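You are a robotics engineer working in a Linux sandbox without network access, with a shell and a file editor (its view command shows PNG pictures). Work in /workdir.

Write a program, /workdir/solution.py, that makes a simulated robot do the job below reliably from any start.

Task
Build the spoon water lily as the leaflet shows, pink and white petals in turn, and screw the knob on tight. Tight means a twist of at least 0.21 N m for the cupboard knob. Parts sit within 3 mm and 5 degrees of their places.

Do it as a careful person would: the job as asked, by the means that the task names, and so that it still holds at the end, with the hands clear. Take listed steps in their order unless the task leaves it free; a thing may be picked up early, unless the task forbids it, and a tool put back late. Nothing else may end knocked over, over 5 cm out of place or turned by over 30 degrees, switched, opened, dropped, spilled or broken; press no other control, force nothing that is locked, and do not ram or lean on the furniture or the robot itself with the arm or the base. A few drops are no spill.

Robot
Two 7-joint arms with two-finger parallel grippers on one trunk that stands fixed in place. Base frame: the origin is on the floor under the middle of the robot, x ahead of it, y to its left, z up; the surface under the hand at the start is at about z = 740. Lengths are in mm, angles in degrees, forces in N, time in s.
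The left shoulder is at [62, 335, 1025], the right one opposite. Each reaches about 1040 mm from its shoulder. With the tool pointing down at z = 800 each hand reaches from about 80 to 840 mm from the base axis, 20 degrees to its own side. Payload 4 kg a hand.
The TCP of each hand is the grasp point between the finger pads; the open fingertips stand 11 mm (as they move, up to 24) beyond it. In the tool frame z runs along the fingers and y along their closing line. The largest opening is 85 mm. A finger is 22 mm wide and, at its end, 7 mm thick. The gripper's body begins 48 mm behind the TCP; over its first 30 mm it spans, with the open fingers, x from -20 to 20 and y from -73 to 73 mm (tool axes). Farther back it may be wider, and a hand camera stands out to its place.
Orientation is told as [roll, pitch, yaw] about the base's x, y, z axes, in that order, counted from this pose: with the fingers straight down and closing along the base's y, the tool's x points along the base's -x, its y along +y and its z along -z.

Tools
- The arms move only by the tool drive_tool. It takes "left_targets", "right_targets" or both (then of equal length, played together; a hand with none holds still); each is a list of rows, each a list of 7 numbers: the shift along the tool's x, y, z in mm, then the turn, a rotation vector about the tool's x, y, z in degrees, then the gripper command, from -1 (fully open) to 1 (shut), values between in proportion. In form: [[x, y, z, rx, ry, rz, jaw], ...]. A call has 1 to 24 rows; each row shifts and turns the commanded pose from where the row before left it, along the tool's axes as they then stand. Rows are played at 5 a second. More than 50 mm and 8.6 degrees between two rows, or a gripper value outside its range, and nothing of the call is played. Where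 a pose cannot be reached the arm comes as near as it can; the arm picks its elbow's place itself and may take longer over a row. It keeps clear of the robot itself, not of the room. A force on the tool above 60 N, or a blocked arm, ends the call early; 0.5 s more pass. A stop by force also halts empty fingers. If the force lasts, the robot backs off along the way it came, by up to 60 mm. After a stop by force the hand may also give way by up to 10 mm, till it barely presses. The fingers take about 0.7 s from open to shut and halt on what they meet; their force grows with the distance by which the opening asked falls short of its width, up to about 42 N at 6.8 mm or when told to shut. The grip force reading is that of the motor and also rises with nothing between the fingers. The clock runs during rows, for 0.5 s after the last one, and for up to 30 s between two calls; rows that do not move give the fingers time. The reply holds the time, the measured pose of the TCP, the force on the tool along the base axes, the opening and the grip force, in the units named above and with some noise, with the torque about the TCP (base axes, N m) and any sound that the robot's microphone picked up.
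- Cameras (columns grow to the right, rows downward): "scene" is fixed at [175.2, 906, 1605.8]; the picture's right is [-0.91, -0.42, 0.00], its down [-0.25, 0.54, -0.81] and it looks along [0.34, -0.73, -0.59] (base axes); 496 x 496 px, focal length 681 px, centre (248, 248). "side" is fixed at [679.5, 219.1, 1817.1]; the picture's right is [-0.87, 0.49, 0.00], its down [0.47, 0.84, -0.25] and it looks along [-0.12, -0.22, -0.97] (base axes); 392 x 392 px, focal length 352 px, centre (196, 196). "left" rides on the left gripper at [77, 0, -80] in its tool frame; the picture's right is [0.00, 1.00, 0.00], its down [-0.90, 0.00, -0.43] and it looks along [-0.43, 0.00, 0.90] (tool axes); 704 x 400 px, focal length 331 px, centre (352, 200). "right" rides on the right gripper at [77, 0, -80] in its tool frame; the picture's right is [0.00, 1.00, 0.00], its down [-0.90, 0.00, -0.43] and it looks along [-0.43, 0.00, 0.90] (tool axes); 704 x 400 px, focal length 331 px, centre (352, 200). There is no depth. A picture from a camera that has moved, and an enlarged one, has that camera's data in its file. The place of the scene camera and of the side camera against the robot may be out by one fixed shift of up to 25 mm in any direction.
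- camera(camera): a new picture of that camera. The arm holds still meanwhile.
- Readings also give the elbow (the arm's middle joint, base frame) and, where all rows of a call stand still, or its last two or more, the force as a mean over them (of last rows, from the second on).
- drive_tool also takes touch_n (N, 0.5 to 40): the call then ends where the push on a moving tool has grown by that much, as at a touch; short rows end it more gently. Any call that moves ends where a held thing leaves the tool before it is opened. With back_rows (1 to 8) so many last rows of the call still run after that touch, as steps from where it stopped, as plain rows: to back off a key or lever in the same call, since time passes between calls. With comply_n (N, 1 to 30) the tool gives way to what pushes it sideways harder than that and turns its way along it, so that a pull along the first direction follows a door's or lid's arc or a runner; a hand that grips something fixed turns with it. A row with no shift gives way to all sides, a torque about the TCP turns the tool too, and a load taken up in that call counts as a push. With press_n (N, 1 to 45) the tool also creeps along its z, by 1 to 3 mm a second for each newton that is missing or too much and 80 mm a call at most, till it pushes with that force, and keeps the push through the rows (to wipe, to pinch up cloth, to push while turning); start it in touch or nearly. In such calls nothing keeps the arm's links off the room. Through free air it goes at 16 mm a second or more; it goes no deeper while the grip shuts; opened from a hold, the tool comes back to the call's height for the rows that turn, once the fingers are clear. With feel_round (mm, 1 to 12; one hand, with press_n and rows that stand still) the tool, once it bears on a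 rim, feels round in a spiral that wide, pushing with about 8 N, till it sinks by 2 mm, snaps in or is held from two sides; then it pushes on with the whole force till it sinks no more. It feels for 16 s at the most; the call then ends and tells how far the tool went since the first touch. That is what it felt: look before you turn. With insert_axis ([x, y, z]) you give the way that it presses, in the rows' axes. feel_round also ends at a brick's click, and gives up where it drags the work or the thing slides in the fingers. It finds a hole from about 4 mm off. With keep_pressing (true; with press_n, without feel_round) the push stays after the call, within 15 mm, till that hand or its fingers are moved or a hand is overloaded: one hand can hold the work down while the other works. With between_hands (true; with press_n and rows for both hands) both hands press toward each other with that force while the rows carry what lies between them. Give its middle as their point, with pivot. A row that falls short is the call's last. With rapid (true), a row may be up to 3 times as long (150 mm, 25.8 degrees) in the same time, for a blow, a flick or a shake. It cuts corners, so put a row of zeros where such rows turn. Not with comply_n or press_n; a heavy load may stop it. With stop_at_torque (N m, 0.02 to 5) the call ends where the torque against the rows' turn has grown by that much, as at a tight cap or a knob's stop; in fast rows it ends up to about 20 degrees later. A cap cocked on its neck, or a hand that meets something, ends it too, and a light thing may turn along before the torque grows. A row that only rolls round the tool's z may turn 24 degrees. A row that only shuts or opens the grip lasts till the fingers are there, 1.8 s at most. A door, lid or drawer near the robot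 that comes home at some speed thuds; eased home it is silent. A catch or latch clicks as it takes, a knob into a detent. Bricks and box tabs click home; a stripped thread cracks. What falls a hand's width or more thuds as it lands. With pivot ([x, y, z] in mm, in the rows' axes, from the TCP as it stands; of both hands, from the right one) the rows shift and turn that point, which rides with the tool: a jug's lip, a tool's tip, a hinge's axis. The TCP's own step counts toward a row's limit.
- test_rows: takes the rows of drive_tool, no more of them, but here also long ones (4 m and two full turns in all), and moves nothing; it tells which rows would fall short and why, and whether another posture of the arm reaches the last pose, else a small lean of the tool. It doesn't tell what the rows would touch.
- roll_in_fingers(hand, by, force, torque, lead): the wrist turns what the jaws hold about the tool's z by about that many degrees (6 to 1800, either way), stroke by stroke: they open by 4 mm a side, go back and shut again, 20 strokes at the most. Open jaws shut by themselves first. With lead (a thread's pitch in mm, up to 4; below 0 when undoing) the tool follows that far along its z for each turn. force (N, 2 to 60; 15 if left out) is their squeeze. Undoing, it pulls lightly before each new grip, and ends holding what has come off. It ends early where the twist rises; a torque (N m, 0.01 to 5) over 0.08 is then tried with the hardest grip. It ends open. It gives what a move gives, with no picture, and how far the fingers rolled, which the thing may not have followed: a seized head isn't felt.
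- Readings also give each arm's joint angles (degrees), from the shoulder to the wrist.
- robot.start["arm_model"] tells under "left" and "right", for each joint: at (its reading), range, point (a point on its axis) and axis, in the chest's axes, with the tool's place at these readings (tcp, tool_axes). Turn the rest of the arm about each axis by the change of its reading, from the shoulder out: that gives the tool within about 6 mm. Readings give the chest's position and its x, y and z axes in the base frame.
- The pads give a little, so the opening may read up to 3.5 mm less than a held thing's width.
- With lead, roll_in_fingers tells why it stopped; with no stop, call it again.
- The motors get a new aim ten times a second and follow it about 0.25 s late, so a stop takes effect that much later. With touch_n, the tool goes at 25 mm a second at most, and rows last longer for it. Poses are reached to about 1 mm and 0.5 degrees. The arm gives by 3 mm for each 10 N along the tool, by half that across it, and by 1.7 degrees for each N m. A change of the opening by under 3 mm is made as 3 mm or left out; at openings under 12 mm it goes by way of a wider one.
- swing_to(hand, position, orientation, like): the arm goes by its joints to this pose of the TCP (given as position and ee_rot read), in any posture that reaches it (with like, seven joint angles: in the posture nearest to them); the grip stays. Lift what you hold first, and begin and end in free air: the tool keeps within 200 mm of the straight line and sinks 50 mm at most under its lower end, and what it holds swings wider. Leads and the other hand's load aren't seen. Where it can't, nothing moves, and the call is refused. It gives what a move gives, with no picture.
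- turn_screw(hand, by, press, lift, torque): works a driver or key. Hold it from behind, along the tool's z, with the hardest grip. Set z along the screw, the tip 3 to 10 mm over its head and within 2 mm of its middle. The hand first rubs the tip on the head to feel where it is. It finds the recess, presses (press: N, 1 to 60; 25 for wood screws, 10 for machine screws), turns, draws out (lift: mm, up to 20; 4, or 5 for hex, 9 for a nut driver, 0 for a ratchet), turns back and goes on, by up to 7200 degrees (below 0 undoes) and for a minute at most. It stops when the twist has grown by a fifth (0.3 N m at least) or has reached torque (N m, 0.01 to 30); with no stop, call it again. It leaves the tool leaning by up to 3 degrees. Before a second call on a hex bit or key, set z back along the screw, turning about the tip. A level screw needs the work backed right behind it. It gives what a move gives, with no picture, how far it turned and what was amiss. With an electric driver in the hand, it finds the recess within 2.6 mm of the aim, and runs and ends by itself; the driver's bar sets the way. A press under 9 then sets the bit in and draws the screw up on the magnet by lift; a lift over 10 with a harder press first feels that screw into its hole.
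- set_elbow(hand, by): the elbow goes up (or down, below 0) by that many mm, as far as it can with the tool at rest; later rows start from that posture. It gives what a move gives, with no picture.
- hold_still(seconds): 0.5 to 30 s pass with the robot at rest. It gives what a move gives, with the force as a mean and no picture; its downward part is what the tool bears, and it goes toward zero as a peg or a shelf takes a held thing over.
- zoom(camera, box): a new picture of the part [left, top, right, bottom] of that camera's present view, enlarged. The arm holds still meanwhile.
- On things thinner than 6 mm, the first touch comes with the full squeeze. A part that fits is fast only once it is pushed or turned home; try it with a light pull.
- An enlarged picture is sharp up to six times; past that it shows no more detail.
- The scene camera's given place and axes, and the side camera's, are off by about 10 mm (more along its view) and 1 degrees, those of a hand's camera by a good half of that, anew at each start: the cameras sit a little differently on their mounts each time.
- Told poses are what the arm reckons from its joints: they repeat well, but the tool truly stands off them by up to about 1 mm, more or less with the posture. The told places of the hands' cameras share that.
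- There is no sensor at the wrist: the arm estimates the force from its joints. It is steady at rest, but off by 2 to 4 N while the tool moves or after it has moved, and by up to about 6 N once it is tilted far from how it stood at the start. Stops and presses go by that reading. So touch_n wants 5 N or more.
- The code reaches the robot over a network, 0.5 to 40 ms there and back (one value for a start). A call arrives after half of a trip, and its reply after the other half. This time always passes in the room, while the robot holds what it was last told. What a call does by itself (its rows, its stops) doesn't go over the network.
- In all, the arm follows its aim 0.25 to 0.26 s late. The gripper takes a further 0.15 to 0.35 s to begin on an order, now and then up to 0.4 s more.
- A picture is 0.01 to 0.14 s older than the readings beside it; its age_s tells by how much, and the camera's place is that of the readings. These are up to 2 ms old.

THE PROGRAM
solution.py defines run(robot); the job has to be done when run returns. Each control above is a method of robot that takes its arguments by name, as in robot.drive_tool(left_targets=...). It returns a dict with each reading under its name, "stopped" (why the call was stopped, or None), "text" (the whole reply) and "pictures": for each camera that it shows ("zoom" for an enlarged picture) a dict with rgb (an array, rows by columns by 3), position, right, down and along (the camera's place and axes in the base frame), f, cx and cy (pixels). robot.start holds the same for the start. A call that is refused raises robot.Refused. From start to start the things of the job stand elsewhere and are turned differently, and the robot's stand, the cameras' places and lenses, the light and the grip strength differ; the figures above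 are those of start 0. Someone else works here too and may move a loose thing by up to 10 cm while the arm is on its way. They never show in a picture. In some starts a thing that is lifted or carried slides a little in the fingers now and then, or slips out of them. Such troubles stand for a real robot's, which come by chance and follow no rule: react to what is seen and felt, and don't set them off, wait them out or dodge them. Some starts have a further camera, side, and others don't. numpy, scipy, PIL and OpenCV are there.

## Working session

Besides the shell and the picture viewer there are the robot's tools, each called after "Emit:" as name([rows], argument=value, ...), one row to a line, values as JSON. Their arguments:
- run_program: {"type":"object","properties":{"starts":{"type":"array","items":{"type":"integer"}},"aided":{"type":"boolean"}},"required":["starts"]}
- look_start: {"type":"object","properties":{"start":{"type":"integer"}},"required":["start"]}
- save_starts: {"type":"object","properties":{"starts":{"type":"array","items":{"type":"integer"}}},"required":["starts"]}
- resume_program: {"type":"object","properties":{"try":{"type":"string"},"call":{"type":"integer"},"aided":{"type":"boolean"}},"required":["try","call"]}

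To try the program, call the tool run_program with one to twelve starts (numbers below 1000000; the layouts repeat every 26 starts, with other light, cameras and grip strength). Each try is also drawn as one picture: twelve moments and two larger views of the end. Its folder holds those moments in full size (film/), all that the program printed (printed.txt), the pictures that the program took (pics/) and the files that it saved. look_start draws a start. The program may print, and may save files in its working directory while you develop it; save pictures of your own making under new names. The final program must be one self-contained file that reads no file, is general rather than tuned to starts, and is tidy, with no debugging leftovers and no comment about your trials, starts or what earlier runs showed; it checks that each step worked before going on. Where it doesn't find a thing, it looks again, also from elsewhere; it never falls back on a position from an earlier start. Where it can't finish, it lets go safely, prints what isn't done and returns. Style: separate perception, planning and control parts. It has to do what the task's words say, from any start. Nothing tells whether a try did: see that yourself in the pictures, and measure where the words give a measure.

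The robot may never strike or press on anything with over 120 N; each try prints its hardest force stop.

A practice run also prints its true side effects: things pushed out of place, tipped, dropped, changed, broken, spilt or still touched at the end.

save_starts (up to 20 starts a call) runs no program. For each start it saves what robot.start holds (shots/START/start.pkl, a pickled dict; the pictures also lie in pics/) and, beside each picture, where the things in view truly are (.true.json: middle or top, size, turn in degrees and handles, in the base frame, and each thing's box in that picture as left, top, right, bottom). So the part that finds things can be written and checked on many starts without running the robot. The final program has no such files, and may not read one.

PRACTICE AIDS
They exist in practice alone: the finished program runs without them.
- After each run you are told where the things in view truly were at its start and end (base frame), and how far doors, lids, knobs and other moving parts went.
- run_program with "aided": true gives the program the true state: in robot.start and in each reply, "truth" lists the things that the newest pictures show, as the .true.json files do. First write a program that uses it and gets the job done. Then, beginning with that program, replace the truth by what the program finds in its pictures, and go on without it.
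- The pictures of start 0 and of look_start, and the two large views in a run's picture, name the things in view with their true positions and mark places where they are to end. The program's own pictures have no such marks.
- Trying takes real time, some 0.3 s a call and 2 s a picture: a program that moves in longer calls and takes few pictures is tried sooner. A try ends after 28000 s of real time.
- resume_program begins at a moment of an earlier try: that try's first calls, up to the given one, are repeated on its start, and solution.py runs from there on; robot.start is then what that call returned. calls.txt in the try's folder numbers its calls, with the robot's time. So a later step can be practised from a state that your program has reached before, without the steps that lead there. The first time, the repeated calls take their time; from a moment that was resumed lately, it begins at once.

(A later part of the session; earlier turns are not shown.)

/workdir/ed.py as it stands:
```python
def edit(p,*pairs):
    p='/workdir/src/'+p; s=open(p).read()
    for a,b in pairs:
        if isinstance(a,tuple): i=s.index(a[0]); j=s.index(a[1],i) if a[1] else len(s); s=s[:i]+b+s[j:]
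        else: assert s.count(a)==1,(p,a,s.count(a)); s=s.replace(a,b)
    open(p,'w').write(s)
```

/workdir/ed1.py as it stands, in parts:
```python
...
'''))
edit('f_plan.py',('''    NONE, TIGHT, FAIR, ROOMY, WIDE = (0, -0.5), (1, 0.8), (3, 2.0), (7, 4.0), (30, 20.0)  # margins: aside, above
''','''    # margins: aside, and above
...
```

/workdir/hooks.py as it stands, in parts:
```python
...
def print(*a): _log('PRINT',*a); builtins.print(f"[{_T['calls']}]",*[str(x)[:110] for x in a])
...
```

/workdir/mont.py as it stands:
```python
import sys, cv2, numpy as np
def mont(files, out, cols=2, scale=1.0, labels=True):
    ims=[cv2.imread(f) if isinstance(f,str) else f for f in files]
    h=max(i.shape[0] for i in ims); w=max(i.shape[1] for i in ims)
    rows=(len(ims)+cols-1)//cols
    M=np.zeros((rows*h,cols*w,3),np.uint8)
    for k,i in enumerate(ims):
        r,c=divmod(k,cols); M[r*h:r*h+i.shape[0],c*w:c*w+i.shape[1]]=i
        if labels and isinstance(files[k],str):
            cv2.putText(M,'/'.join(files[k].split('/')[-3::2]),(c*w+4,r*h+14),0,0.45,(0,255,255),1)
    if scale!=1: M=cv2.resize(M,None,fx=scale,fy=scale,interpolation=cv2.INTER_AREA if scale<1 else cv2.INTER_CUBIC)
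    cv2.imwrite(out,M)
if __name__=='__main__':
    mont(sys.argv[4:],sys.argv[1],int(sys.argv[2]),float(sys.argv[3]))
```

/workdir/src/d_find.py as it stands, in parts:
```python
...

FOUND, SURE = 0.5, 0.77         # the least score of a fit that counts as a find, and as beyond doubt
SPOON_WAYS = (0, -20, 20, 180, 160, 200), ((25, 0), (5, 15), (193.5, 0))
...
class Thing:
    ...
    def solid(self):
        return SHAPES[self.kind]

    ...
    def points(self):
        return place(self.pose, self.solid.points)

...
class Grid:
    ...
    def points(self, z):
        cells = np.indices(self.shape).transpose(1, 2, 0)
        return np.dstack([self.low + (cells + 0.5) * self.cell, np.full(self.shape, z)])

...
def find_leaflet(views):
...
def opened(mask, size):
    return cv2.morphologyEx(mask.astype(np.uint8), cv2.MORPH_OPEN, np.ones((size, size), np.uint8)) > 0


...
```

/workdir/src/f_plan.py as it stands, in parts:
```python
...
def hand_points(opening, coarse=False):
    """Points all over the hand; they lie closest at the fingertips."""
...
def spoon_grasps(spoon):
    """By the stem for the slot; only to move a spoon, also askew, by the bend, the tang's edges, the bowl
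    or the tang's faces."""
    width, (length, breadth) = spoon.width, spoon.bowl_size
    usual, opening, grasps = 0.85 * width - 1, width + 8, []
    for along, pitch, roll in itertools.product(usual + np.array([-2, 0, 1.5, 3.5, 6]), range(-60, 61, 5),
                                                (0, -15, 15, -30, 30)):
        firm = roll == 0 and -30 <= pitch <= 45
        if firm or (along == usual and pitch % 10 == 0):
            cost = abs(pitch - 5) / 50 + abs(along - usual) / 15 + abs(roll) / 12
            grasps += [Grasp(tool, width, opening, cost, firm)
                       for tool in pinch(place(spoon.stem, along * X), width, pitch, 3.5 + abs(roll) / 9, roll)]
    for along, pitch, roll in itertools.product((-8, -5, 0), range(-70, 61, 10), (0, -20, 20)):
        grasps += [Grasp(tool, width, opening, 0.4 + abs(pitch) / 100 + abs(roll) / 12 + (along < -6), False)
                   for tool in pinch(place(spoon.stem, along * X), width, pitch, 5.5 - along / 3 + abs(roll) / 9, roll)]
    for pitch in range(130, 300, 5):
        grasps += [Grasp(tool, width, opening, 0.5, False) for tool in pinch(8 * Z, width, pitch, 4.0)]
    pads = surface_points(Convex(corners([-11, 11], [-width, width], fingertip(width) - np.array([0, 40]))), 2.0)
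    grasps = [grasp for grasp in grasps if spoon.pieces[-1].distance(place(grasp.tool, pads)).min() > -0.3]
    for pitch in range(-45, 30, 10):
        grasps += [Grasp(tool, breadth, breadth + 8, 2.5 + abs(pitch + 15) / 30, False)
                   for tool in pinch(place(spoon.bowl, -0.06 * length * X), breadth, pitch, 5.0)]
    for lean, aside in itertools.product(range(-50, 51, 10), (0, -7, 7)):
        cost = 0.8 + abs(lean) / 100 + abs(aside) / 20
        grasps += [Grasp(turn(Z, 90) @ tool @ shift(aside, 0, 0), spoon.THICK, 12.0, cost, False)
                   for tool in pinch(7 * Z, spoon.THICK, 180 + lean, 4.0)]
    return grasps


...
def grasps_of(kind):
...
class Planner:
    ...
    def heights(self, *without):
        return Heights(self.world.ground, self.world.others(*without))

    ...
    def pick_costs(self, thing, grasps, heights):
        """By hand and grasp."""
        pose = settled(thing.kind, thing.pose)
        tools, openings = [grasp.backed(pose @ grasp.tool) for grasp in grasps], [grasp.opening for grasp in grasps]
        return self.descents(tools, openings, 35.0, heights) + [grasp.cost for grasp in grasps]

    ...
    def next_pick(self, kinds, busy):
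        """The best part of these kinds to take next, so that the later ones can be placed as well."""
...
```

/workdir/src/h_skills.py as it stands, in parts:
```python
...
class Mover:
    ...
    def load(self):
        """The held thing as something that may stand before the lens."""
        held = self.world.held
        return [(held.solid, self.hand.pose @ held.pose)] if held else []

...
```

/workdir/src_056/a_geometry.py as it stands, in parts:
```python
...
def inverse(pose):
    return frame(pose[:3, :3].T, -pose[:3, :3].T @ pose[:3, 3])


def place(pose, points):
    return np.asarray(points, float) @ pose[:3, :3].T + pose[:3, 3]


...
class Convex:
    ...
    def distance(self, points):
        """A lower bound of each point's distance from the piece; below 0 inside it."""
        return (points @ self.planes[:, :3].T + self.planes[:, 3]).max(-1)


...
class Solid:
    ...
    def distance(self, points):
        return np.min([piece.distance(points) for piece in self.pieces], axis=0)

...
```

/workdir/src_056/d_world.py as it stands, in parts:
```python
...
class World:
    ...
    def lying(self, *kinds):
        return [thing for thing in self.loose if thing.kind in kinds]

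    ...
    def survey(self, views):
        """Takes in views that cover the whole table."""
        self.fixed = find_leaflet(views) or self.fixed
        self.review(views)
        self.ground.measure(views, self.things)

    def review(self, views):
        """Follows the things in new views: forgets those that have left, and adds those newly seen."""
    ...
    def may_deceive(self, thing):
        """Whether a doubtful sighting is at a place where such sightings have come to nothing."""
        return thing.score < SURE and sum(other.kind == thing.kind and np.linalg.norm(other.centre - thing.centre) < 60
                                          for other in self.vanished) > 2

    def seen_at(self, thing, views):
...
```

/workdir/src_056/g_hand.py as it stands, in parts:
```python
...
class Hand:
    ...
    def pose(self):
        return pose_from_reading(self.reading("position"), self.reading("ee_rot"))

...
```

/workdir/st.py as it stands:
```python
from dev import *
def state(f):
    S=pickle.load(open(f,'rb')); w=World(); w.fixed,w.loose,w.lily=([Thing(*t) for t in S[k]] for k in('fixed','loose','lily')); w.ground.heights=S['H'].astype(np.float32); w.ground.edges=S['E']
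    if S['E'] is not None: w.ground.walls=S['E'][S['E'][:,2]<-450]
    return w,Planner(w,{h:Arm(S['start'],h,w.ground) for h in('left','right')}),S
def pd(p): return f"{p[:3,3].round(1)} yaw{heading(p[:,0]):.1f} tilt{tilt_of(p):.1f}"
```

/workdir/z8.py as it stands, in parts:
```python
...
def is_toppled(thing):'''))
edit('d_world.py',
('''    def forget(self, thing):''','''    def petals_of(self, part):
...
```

```bash
cd /workdir && head -50 runs/060_start190/log.txt | cut -c1-220; ls runs/060_start190/*.jpg | head; python mont.py v/m.png 3 0.75 $(ls runs/060_start190/fit_*.jpg | head -6)
```

```text
[826 1195s]    review +white spoon [658.2 777.8 753. ] yaw167.7 tilt21.5 s0.55
[826 1195s]    look_over [590. 646. 740.] []  cpu9
[826 1195s] TAKE left white spoon [658.2 777.8 753. ] yaw167.7 tilt21.5 pitch-19 roll19 w0 lean36 DRAG slot None cost 8.8
[834 1234s]    close_in FAIL score 0.48 n18 [668.8 769.  767.7] yaw172.9 tilt18.2
[834 1234s] PRINT Trying again: the white spoon lies otherwise than it seemed.
[834 1234s]    at left [-22.  64.   4.  51.  36.  56. -40.] [668. 774. 827.] open 0.0
[835 1236s] TAKE left white spoon [663.5 769.3 754.5] yaw171.3 tilt4.9 pitch-11 roll20 w10 lean20 RELAY slot 7 cost 4.9
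[844 1268s]    close_in FAIL score 0.42 n117 [660.3 749.9 804.9] yaw179.9 tilt73.1
[844 1268s] PRINT Trying again: the white spoon lies otherwise than it seemed.
[844 1268s]    at left [-28.  69.   1.  32.  19.  72.  29.] [666. 764. 823.] open 18.1
[845 1271s]    LOSE white spoon [560.7 799.7 759.1] yaw-22.0 tilt10.3 opening 18.1
[845 1271s] PRINT Trying again: the white spoon can't be taken as it seems to lie.
[845 1271s]    at left [-28.  69.   1.  32.  19.  72.  29.] [666. 764. 823.] open 18.1
[856 1298s]    look_over [613. 778. 783.] ['white spoon']  cpu4
[863 1304s]    review +white spoon [562.8 763.9 749.2] yaw-34.9 tilt1.1 s0.67
[863 1304s]    look_over [743. 778. 783.] []  cpu4
[863 1304s] TAKE left white spoon [562.8 763.9 749.2] yaw-34.9 tilt1.1 pitch25 roll-0 w10 lean26 direct slot 7 cost 4.5
[869 1317s]    call drive_tool {'touch_n': 14} stopped: stopped in row 8 (left hand): touch {} [579.0, 753.8, 840.5] [-2.1, -0.3, 0.9] 17.6 [-0.02, -0.25, -0.1]
[869 1320s]    close_in FAIL score 0.65 n200 [638.  679.1 795.1] yaw147.3 tilt57.5
[869 1320s] PRINT Trying again: a move was stopped: stopped in row 8 (left hand): the force on the tool changed by as much as was asked; the commanded pose now lies on the row's line, as far along as the tool got.
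[869 1320s]    at left [-22.  76.  48.  19. -21.  99.  73.] [579. 754. 840.] open 17.6
[870 1322s] TAKE left white spoon [562.8 763.9 749.2] yaw-34.9 tilt1.1 pitch25 roll-0 w10 lean26 direct slot 7 cost 5.5
[876 1328s]    call drive_tool {'touch_n': 14} stopped: stopped in row 8 (left hand): touch {} [577.4, 752.1, 840.0] [-1.2, 0.4, 2.3] 17.6 [-0.11, 0.13, 0.04]
[876 1331s]    close_in FAIL score 0.65 n200 [638.  679.1 795.1] yaw147.3 tilt57.5
[876 1331s] PRINT Trying again: a move was stopped: stopped in row 8 (left hand): the force on the tool changed by as much as was asked; the commanded pose now lies on the row's line, as far along as the tool got.
[876 1331s]    at left [-22.  76.  48.  20. -21.  99.  74.] [577. 752. 840.] open 17.6
[877 1333s] TAKE left white spoon [562.8 763.9 749.2] yaw-34.9 tilt1.1 pitch21 roll-14 w10 lean25 RELAY slot 7 cost 4.2
[884 1352s]    call drive_tool {'touch_n': 14} stopped: stopped in row 9 (left hand): touch {} [573.8, 752.3, 842.0] [-0.7, 0.9, 1.2] 18.1 [-0.1, -0.02, 0.03]
[884 1356s]    close_in FAIL score 0.58 n144 [563.5 765.4 749.4] yaw-36.9 tilt1.2
[884 1356s] PRINT Trying again: a move was stopped: stopped in row 9 (left hand): the force on the tool changed by as much as was asked; the commanded pose now lies on the row's line, as far along as the tool got.
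[884 1356s]    at left [-28.  57.   1.  58.  27.  65.  49.] [574. 752. 842.] open 18.1
[885 1358s] TAKE left white spoon [562.8 763.9 749.2] yaw-34.9 tilt1.1 pitch5 roll-0 w38 lean6 RELAY slot 7 cost 4.6
[894 1380s]    LOSE white spoon [562.8 763.9 749.2] yaw-34.9 tilt1.1 opening 45.9
[894 1380s]    close_in FAIL score 0.46 n190 [560.9 751.2 747.8] yaw-52.5 tilt42.5
[894 1380s] PRINT Trying again: the white spoon is no longer where it was.
[894 1380s]    at left [-35.  66.  -1.  34.   6.  83.  69.] [605. 736. 840.] open 45.9
[905 1390s]    look_over [606. 734. 782.] ['white spoon']  
[912 1396s]    look_over [736. 734. 782.] ['white spoon']  
[920 1409s]    look_over [606. 864. 782.] ['white spoon']  
[936 1424s]    review +white spoon [649.8 826.2 749.8] yaw-171.7 tilt10.8 s0.63
[936 1424s]    look_over [476. 734. 782.] []  cpu7
[936 1424s]    LOSE white spoon [649.8 826.2 749.8] yaw-171.7 tilt10.8 opening 85.3
[936 1424s] PRINT Trying again: the white spoon can't be taken as it seems to lie.
[936 1424s]    at left [-36.  12.  -2. 114.  22.  30.  21.] [423. 644. 983.] open 85.3
[944 1438s]    look_over [600. 813. 784.] ['white spoon']  
[951 1444s]    review +white spoon [600.5 837.4 766.2] yaw136.8 tilt19.8 s0.62
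[951 1444s]    look_over [730. 813. 784.] []  cpu3
[951 1444s]    LOSE white spoon [600.5 837.4 766.2] yaw136.8 tilt19.8 opening 85.3
[951 1444s] PRINT Trying again: the white spoon can't be taken as it seems to lie.
[951 1444s]    at left [-18.  46.   0.  63.  36.  53. -39.] [691. 690. 970.] open 85.3
runs/060_start190/fit_0834_close_in_FAIL.jpg
runs/060_start190/fit_0844_close_in_FAIL.jpg
runs/060_start190/fit_0869_close_in_FAIL.jpg
runs/060_start190/fit_0876_close_in_FAIL.jpg
runs/060_start190/fit_0884_close_in_FAIL.jpg
runs/060_start190/fit_0894_close_in_FAIL.jpg
runs/060_start190/fit_1002_close_in_FAIL.jpg
runs/060_start190/fit_1009_close_in_FAIL.jpg
runs/060_start190/fit_1018_close_in_FAIL.jpg
```

View /workdir/v/m.png

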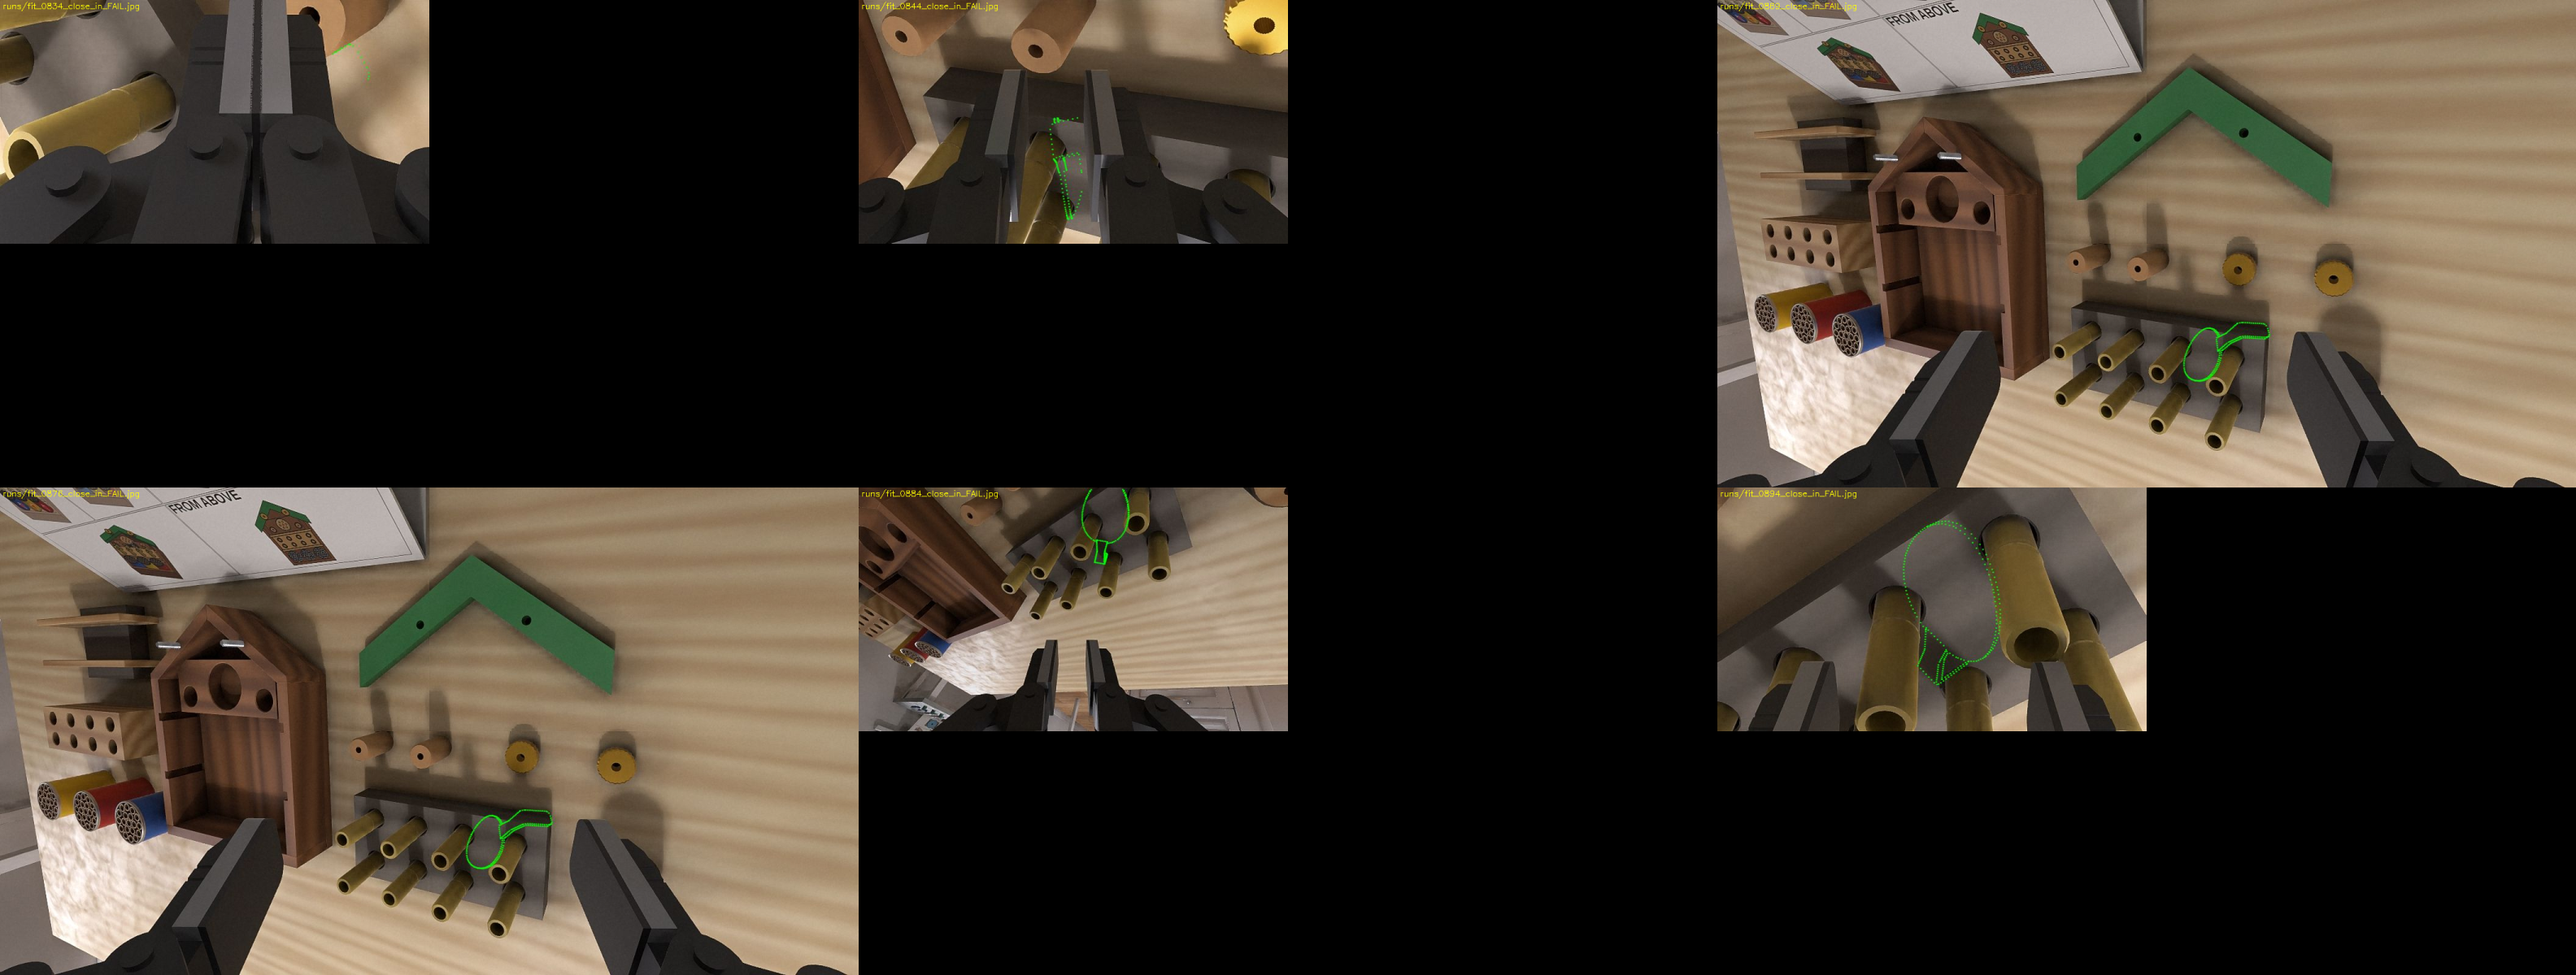

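```bash
cd /workdir && sed -n 140,370p src/d_find.py; grep -ho '+[a-z ]* \[[^]]*\] yaw[-0-9.]* tilt[0-9.]* s[0-9.]*' runs/05[1369]_*/log.txt | sed 's/\[.*\] yaw[-0-9.]* //' | awk '{s=$NF; $NF=""; $(NF-1)=""; a[$0]=a[$0]" "substr(s,2)} END{for(k in a) print k, a[k]}' | python -c "
import sys,re
for l in sys.stdin:
    v=sorted(map(float,re.findall(r'0\.\d+',l))); print(l.split('0.')[0],len(v),v[:14],v[-1])"
```

```text
def centre_of(kind):
    """The point of a thing that lies in the middle of its outline."""
    solid = SHAPES[kind]
    return solid.bowl[:3, 3] if isinstance(solid, Spoon) else solid.middle * [1, 1, 0] + 12 * Z


def resting_pose(kind, turned, height, view, point):
    """The pose of a thing so turned and so high over the table that the view shows it at that point."""
    pose = shift(0, 0, height - height_over_table(kind, turned)) @ turned
    centre = place(pose, centre_of(kind))
    return shift(view.at_height(view.project(point), centre[2]) - centre) @ pose


def lying_poses(kind, view, point, angle):
    """The usual ways in which a thing lies."""
    return [resting_pose(kind, turn(Z, angle + extra) @ turn(Y, pitch), height, view, point)
            for (pitch, height), extra in itertools.product(LOOKS[kind].rests, LOOKS[kind].turns)]


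def toppled_poses(kind, pitch, view, point):
    """The ways in which a round part may lie at this pitch after a fall."""
    return [resting_pose(kind, turn(Z, angle) @ turn(Y, pitch), 0, view, point)
            for angle in (LOOKS[kind].turns if pitch == 180 else range(0, 360, 30))]


def tumbled_poses(spoon):
    """Poses of a spoon with its bowl where it seems to be, tipped every way."""
    return [shift(spoon.centre) @ turn(Z, heading(spoon.pose[:, 0]) + angle) @ turn(Y, pitch) @ turn(X, roll)
            @ inverse(spoon.solid.bowl) for angle in (0, 180) for pitch in (-25, 5, 35) for roll in range(0, 360, 45)]


def has_colour(kind, view, pose, outline):
    inside = ring(1, 0, 16) * [*outline, 0] * 0.3 + centre_of(kind)
    return LOOKS[kind].suits(np.median(view.tones(place(pose, inside)[None])[0], axis=0) - view.table_tones)


def as_obstacles(things):
    return [(thing.solid, thing.pose) for thing in things]


def height_over_table(kind, pose):
    return place(pose, SHAPES[kind].points)[:, 2].min() - TABLE


def settled(kind, pose):
    """The pose of a lying thing, freed of what can only be an error of measurement."""
    if "spoon" not in kind and not 8 < tilt_of(pose) < 172:
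        pose = shift(pose[:3, 3]) @ turn(Z, heading(pose[:, 0])) @ turn(X, 180 * (tilt_of(pose) > 90))
    return raised(pose, max(-height_over_table(kind, pose), 0))


def grounded(thing, view):
    """A view tells depth worst: a thing that seems to hover just over the table lies farther down."""
    height, way = height_over_table(thing.kind, thing.pose), unit(thing.centre - view.eye) - Z
    return shift(way * (1 - height) / way[2]) @ thing.pose if 1 < height < 7 else thing.pose


def is_toppled(thing):
    return tilt_of(thing.pose) > (90 if "spoon" in thing.kind else 20)


def lying_slack(thing, doubt):
    """How far off a lying thing may be: spoons and toppled parts can lie askew, all else lies flat."""
    askew = "spoon" in thing.kind or is_toppled(thing)
    return doubt * np.array([1, 1, 1, 1.2, 1.5, 2] if askew else [2, 2, 0.4, 0.15, 0.15, 2])


def fit_lying(kind, guesses, views, blurs, others, former=None):
    """The likeliest way in which a loose thing lies: not in the table, rather upright than not,
    and rather as it was thought to lie."""
    def doubt(pose):
        return (0.005 * max(-3 - height_over_table(kind, pose), 0) + 0.04 * (tilt_of(pose) > 90)
                + (0.02 if former and gap_between(former, pose) > 8 else 0))

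    blurs, slack = (SHAPES[kind].radius / 11, *blurs), lying_slack(Thing(kind, guesses[0]), 4)
    fit = best_fit(SHAPES[kind], guesses, views, slack, blurs, as_obstacles(others), doubt=doubt)
    return Thing(kind, settled(kind, fit.pose), fit.score, (fit.score - FOUND) * fit.count)


def or_toppled(thing, seen_in, views, blurs, others):
    """A round part as it has been fitted, or toppled if that suits the views better."""
    pitches = LOOKS[thing.kind].topples
    other = max((fit_lying(thing.kind, toppled_poses(thing.kind, pitch, seen_in, thing.centre), views, blurs, others)
                 for pitch in pitches), key=lambda other: other.score, default=thing)
    unpropped = any(abs(tilt_of(other.pose) - pitch) < 6 for pitch in pitches)
    better = other.evidence > (1.15 if unpropped else 1.6) * thing.evidence
    return other if better and other.score > max(0.65, thing.score - 0.05) else thing


def refit_lying(thing, seen_in, views, blurs, others):
    """The same for a thing that one view has shown at about its place."""
    guesses = lying_poses(thing.kind, seen_in, thing.centre, heading(thing.pose[:, 0]))
    seen = fit_lying(thing.kind, guesses + [thing.pose], views, blurs, others, thing if len(views) == 1 else None)
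    if "spoon" in thing.kind and seen.score < SURE:
        other = fit_lying(thing.kind, tumbled_poses(seen), views, blurs, others)
        seen = other if other.score > seen.score + 0.05 else seen
    return or_toppled(seen, seen_in, views, blurs, others)


def stands_in_line(thing, point, view):
    back = inverse(thing.pose)
    return thing.solid.hides(place(back, [point - 30 * unit(view.eye - point)]), place(back, view.eye))[0]


def sightings(view, kinds, known):
    """Loose things of these kinds in a view, other than the known things."""
    def candidates(kind, outline, covers):
        guesses = (lying_poses(kind, view, point, angle) for point, angle in top.spot(kind, outline)
                   if not any(stands_in_line(thing, point, view) for thing in covers))
        likely = (poses for poses in guesses if has_colour(kind, view, poses[0], outline))
        for poses in itertools.islice(likely, LOOKS[kind].count + 3):
            thing = fit_lying(kind, poses, [view], blurs, covers)
            thing = thing if thing.score > SURE else or_toppled(thing, view, [view], blurs, covers)
            if thing.score > FOUND:
                yield thing

    top, blurs, found = TopView([view]), (2, 1.2, 0.8, 0.5), []
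    for kind in kinds:
        looks, covers = LOOKS[kind], [thing for thing in known if "rack" not in thing.kind or "rack" in kind]
        things = list(candidates(kind, looks.outline, covers))
        if looks.edgewise and all(thing.score < SURE for thing in things):
            things += filter(is_toppled, candidates(kind, looks.edgewise, covers))
        found += things
    return [(thing, view) for thing in found]


def same_place(a, b):
    """Whether two sightings must be of one thing."""
    if ("rack" in a.kind) != ("rack" in b.kind):
        return False
    return np.linalg.norm((a.centre - b.centre)[:2]) < 0.35 * (LOOKS[a.kind].outline[1] + LOOKS[b.kind].outline[1])


def merged(found, views, known):
    """The best sightings, as many of each kind as are still missing, fitted to all views at once."""
    chosen = []
    for thing, view in sorted(found, key=lambda sighting: -sighting[0].score):
        have = known + [other for other, _ in chosen]
        if (sum(other.kind == thing.kind for other in have) < LOOKS[thing.kind].count
                and not any(same_place(thing, other) for other, _ in chosen)):
            chosen.append((thing, view))
    return [refit_lying(thing, view, [view for view in views if view.frames(thing.points).any()], (2.5, 1.5, 1),
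                        known + [other for other, _ in chosen if other is not thing]) for thing, view in chosen]


def find_leaflet(views):
    edge = np.array([[0.0, 210, 0], [0, -210, 0]])
    guesses = [shift(*point[:2], TABLE) @ turn(Z, angle) @ shift(0, aside, 0)
               for point, angle in TopView(views).match((0, 0, -1), edge, range(-40, 41, 2), 3)[:8]
               for aside in (-30, 0, 30)]
    fit = guesses and best_fit(SHAPES["leaflet"], guesses, views, [15, 30, 3, 0.5, 2, 4], (10, 5, 3, 2))
    return [Thing("leaflet", fit.pose, fit.score)] if fit and fit.score > FOUND else []


def largest_patch(mask):
    _, labels, stats, _ = cv2.connectedComponentsWithStats(mask.astype(np.uint8))
    return labels == 1 + stats[1:, cv2.CC_STAT_AREA].argmax()


def opened(mask, size):
    return cv2.morphologyEx(mask.astype(np.uint8), cv2.MORPH_OPEN, np.ones((size, size), np.uint8)) > 0


class Ground:
    """The bare table, and how high walls and unknown things may stand on it."""

    TALLEST, WALL = 200, 1000
    FITTINGS = (90, 1380)       # how far they may stand out from a wall, and from what height on
    SURELY_FREE = (790, 510)    # the space ahead and to each side that the robot stands in

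    def __init__(self):
        self.grid = Grid(*ROOM, 5.0)
        self.heights, self.edges, self.walls = np.zeros(self.grid.shape, np.float32), None, None

    def enclose(self, walls):
        self.walls = np.array(walls, float)
        self.heights[(self.grid.points(0)[..., :2] @ self.walls[:, :2].T + self.walls[:, 2] > 0).any(2)] = self.WALL

    def glance(self, views):
        """Till the table is measured, the arms keep to as much of its breadth as these views show."""
        (ahead, aside), points = self.SURELY_FREE, self.grid.points(TABLE)
        seen = points[opened(self.seen_bare(views, points), 9)][:, 1]
        self.enclose([[1, 0, -ahead]] + [[0, side, -np.max(side * seen - 25, initial=aside)] for side in (-1, 1)])

    def measure(self, views, things):
        points = self.grid.points(TABLE)
        bare = largest_patch(opened(self.seen_bare(views, points), 3))
        self.edges = ConvexHull(points[bare][:, :2]).equations
        beyond = self.beyond_edges(points)
        doubtful = ~bare & (beyond.max(2) < -15)
        doubtful[doubtful] = np.any([view.shows(points[doubtful], as_obstacles(things), 8.0) for view in views], axis=0)
        unknown = opened(doubtful, 3)
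        self.heights[:] = 0
        for height in range(10, self.TALLEST + 1, 10):
            self.heights[unknown] = height
            unknown &= ~self.seen_bare(views, points + height * Z)
        self.enclose(self.edges[self.edges[:, 2] < -450])

    def room_by_walls(self, points):
        """How far points are from the space along the walls in which hooks and rails may hang."""
        depth, lowest = self.FITTINGS
        aside = -(points[..., :2] @ self.walls[:, :2].T + self.walls[:, 2]).max(-1) - depth
        return np.hypot(np.maximum(aside, 0), np.maximum(lowest - points[..., 2], 0))

    def explain(self, thing):
        """What stood unknown at the place of a newly found thing was that thing."""
        near = np.linalg.norm((self.grid.points(0) - thing.middle)[..., :2], axis=2) < thing.solid.radius + 25
        self.heights[near & (self.heights < self.WALL)] = 0

    def unknown_places(self):
        """The middles of the unknown things, the nearest to the robot first."""
        unknown = (0 < self.heights) & (self.heights < self.WALL)
        middles = cv2.connectedComponentsWithStats(unknown.astype(np.uint8))[3]
        points = [np.r_[self.grid.low + (middle[::-1] + 0.5) * self.grid.cell, TABLE] for middle in middles[1:]]
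        return sorted(points, key=np.linalg.norm)

    def beyond_edges(self, points):
        return points[..., :2] @ self.edges[:, :2].T + self.edges[:, 2]

    def inset(self, points):
        """How far points are from the table's nearest edge."""
        return -self.beyond_edges(points).max(-1)

    @staticmethod
    def seen_bare(views, points):
        """Whether in some view the line of sight through each point ends on the table."""
        return np.any([view.overlooks(points) & view.shows_wood(points) for view in views], axis=0)
+white spoon     92 [0.78, 0.8, 0.8, 0.8, 0.81, 0.81, 0.81, 0.81, 0.81, 0.81, 0.82, 0.82, 0.82, 0.82] 0.85
+knob     44 [0.78, 0.78, 0.79, 0.79, 0.8, 0.8, 0.8, 0.8, 0.8, 0.8, 0.8, 0.81, 0.81, 0.81] 0.83
+small hub     4 [0.83, 0.84, 0.85, 0.85] 0.85
+tin     2 [0.72, 0.75] 0.75
+disc     2 [0.85, 0.85] 0.85
+pink spoon     76 [0.75, 0.8, 0.8, 0.8, 0.81, 0.81, 0.81, 0.81, 0.81, 0.81, 0.81, 0.81, 0.81, 0.81] 0.85
+teaspoon     180 [0.78, 0.8, 0.8, 0.81, 0.81, 0.81, 0.81, 0.81, 0.81, 0.81, 0.81, 0.81, 0.82, 0.82] 0.85
+large hub     5 [0.85, 0.86, 0.86, 0.86, 0.86] 0.86
```

```bash
cd /workdir && python - <<'E'
from ed import edit
edit('f_plan.py',
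("""itertools.product(range(-50, 51, 10), (0, -7, 7)):
        cost = 0.8 + abs(lean) / 100 + abs(aside) / 20
""","""itertools.product(range(-50, 51, 10), (0, -7, 7, -11, 11)):
        cost = 0.8 + abs(lean) / 100 + (aside / 10) ** 2
"""))
E
cat > b4.py <<'E'
from st import *
w,p,S=state('runs/059_start190/state_0808.pkl')
w2,_,_=state('runs/059_start190/state_0770.pkl'); t=w2.lying('white spoon')[0]; w.loose.append(t)
G=[g for g in grasps_of(t.kind) if g.width<3]; c=p.pick_costs(t,G,p.heights(t)); print(np.sort(c.ravel())[:10])
L=w.fixed[0]
print(sorted([(round(L.solid.distance(place(inverse(L.pose)@t.pose@g.tool,hand_points(12))).min(),1),round(g.cost,2)) for g in G])[-10:])
pick=p.next_pick(['white spoon'],'left'); print(pick.hand,pick.cost,pick.grasp.width,pick.pull,pd(t.pose@pick.grasp.tool))
H=np.minimum(p.heights().top,220); cv2.imwrite('v/m.png',cv2.resize(cv2.applyColorMap((np.sqrt(H/220)*255).astype(np.uint8),2)[::-1,::-1],None,fx=.6,fy=.6))
import glob
sc=[]
for d in sorted(glob.glob('runs/05[1369]_*')):
    f=sorted(glob.glob(d+'/state_*.pkl'))[0]; S=pickle.load(open(f,'rb')); sc+=[(round(s,2),k,d[-3:]) for k,_,s in S['loose']]
print(sorted(sc)[:15])
E
python b4.py
```

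```text
[inf inf inf inf inf inf inf inf inf inf]
[(np.float64(-0.8), 2.21), (np.float64(-0.8), 2.21), (np.float64(-0.8), 2.31), (np.float64(-0.8), 2.31), (np.float64(-0.8), 2.41), (np.float64(-0.7), 1.59), (np.float64(-0.7), 2.11), (np.float64(-0.5), 2.41), (np.float64(-0.3), 2.11), (np.float64(0.3), 2.01)]
right 8.913067716086701 0.0 [-17.22 -25.78   0.  ] [800.7  71.  766.9] yaw144.1 tilt144.0
[(0.57, 'knob', '150'), (0.67, 'pink spoon', '168'), (0.67, 'tin', '170'), (0.69, 'tin', '191'), (0.7, 'pink spoon', '168'), (0.7, 'tin', '140'), (0.7, 'tin', '145'), (0.7, 'tin', '177'), (0.7, 'tin', '188'), (0.71, 'tin', '150'), (0.71, 'tin', '157'), (0.71, 'tin', '176'), (0.72, 'tin', '144'), (0.72, 'tin', '146'), (0.72, 'tin', '154')]
```

View /workdir/v/m.png

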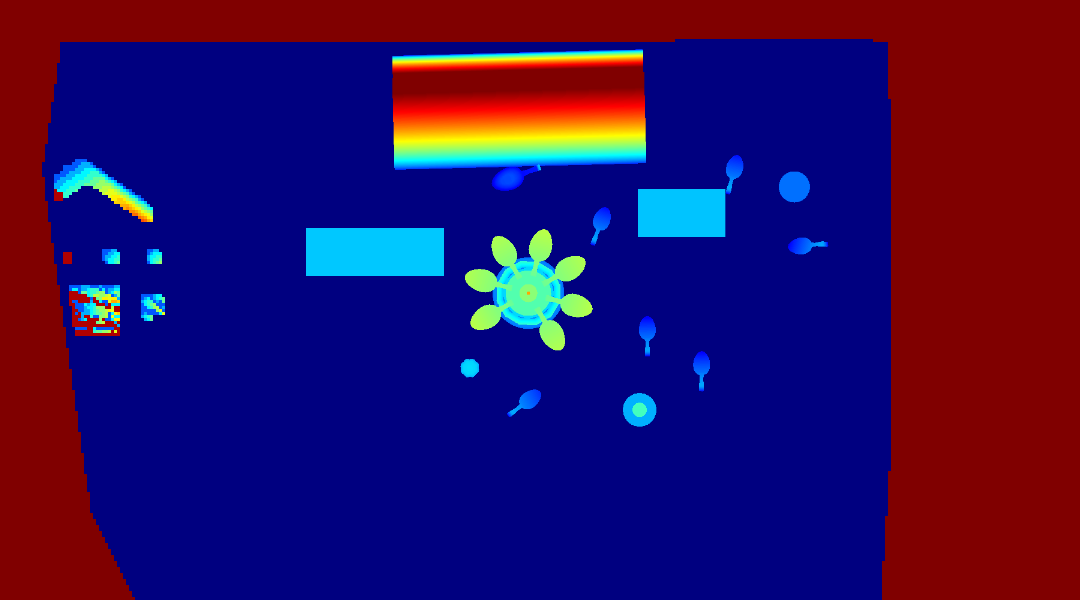

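```bash
cd /workdir && python - <<'E'
from ed import edit
edit('d_find.py',
("""        unknown = opened(doubtful, 3)
        self.heights[:] = 0
""","""        unknown = opened(doubtful, 3)
"""),
("""    def explain(self, thing):
        \"\"\"What stood unknown at the place of a newly found thing was that thing.\"\"\"
        near = np.linalg.norm((self.grid.points(0) - thing.middle)[..., :2], axis=2) < thing.solid.radius + 25
        self.heights[near & (self.heights < self.WALL)] = 0
""","""    def near(self, thing):
        return np.linalg.norm((self.grid.points(0) - thing.middle)[..., :2], axis=2) < thing.solid.radius + 25

    def explain(self, thing):
        \"\"\"What stood unknown at the place of a newly found thing was that thing.\"\"\"
        self.heights[self.near(thing) & (self.heights < self.WALL)] = 0
"""),
("FOUND, SURE = 0.5, 0.77         # the least score of a fit that counts as a find, and as beyond doubt",
 "FOUND, LIKELY, SURE = 0.5, 0.7, 0.77        # the scores of a fit from which on a find counts as such"))
edit('d_world.py',
("""        self.fixed = find_leaflet(views) or self.fixed
        self.review(views)
""","""        self.fixed = find_leaflet(views) or self.fixed
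        self.ground.heights[:] = 0
        self.review(views)
"""),
("""        \"\"\"Whether a doubtful sighting is at a place where such sightings have come to nothing.\"\"\"
        return thing.score < SURE and sum(other.kind == thing.kind and np.linalg.norm(other.centre - thing.centre) < 60
                                          for other in self.vanished) > 2
""","""        \"\"\"Whether a doubtful sighting is among unknown things, or where such sightings have come to nothing.\"\"\"
        vain = sum(other.kind == thing.kind and np.linalg.norm(other.centre - thing.centre) < 60
                   for other in self.vanished)
        return (thing.score < LIKELY and self.ground.heights[self.ground.near(thing)].any()
                or thing.score < SURE and vain > 2)
"""))
import pickle
S=pickle.load(open('runs/059_start190/state_0808.pkl','rb')); S0=pickle.load(open('runs/059_start190/state_0770.pkl','rb'))
S['loose']+=[t for t in S0['loose'] if t[0]=='white spoon']
import os; os.makedirs('v/s',exist_ok=True); pickle.dump(S,open('v/s/state_0808.pkl','wb'))
E
cat build.py; python build.py hooks.py v/s/state_0808.pkl
```

```text
import sys,glob,pickle,base64,zlib,re
src=''.join(open(f).read() for f in sorted(glob.glob('/workdir/src/*.py')))
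extra=''
st=[a for a in sys.argv[1:] if a.endswith('.pkl')]
if len(sys.argv)>1:
    blob=None
    if st:
        S=pickle.load(open(st[0],'rb')); S['calls']=int(re.findall(r'state_(\d+)',st[0])[0])
        blob=base64.b64encode(zlib.compress(pickle.dumps(S))).decode()
    extra=f'\n\n_RESUME={blob!r}\n'
open('/workdir/solution.py','w').write(src+extra+''.join('\n\n'+open(f).read() for f in sys.argv[1:] if f.endswith('.py')))
compile(open('/workdir/solution.py').read(),'s','exec')
```

Emit:
resume_program(try="059_start190", call=808)

```text
start 190: the program ran to its end; ended at 2341 s after 730 calls; force stops 0; side effects: none; picture: runs/061_start190/film.png
truly, at the start (base frame, mm): lily stand middle [612.0, 20.0, 795.0], turned 176.0 degrees; tart tin middle [586.0, -238.0, 748.0], turned -85.0 degrees; large hub middle [560.0, -371.0, 756.0], turned 55.0 degrees; soup spoon middle [586.0, 405.0, 743.0], turned -145.0 degrees; soup spoon middle [628.0, 305.0, 767.0], turned 180.0 degrees; soup spoon middle [702.0, 498.0, 743.0], turned -47.0 degrees; soup spoon middle [635.0, 145.0, 743.0], turned -44.0 degrees; soup spoon middle [770.0, 156.0, 743.0], turned 124.0 degrees; soup spoon middle [735.0, 357.0, 743.0], turned -75.0 degrees; soup spoon middle [732.0, 245.0, 767.0], turned 0.0 degrees; soup spoon middle [886.0, 341.0, 743.0], turned -164.0 degrees; small hub middle [418.0, -166.0, 761.0], turned 73.0 degrees; teaspoon middle [682.0, -53.0, 742.0], turned -106.0 degrees; teaspoon middle [690.0, -446.0, 742.0], turned 98.0 degrees; teaspoon middle [810.0, -321.0, 742.0], turned -15.0 degrees; teaspoon middle [426.0, 27.0, 742.0], turned -54.0 degrees
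truly, at the end (base frame, mm): lily stand middle [612.0, 20.0, 795.0], turned 176.0 degrees; tart tin middle [612.0, 19.0, 770.0], turned -91.0 degrees; large hub middle [611.0, 20.0, 780.0], turned -150.0 degrees; soup spoon middle [593.0, -48.0, 787.0], turned -105.0 degrees; soup spoon middle [672.0, 54.0, 787.0], turned 30.0 degrees; soup spoon middle [630.0, 86.0, 787.0], turned 75.0 degrees; soup spoon middle [577.0, 80.0, 787.0], turned 120.0 degrees; soup spoon middle [544.0, 38.0, 787.0], turned 165.0 degrees; soup spoon middle [646.0, -41.0, 787.0], turned -60.0 degrees; soup spoon middle [678.0, 1.0, 787.0], turned -15.0 degrees; soup spoon middle [551.0, -15.0, 787.0], turned -150.0 degrees; small hub middle [611.0, 20.0, 818.0], turned 74.0 degrees; teaspoon middle [597.0, -27.0, 817.0], turned -106.0 degrees; teaspoon middle [578.0, 55.0, 817.0], turned 134.0 degrees; teaspoon middle [659.0, 31.0, 817.0], turned 14.0 degrees; teaspoon middle [625.0, 67.0, 817.0], turned 74.0 degrees
[1535] The lily is built, and its knob is tightened with about 0.31 N m.
```

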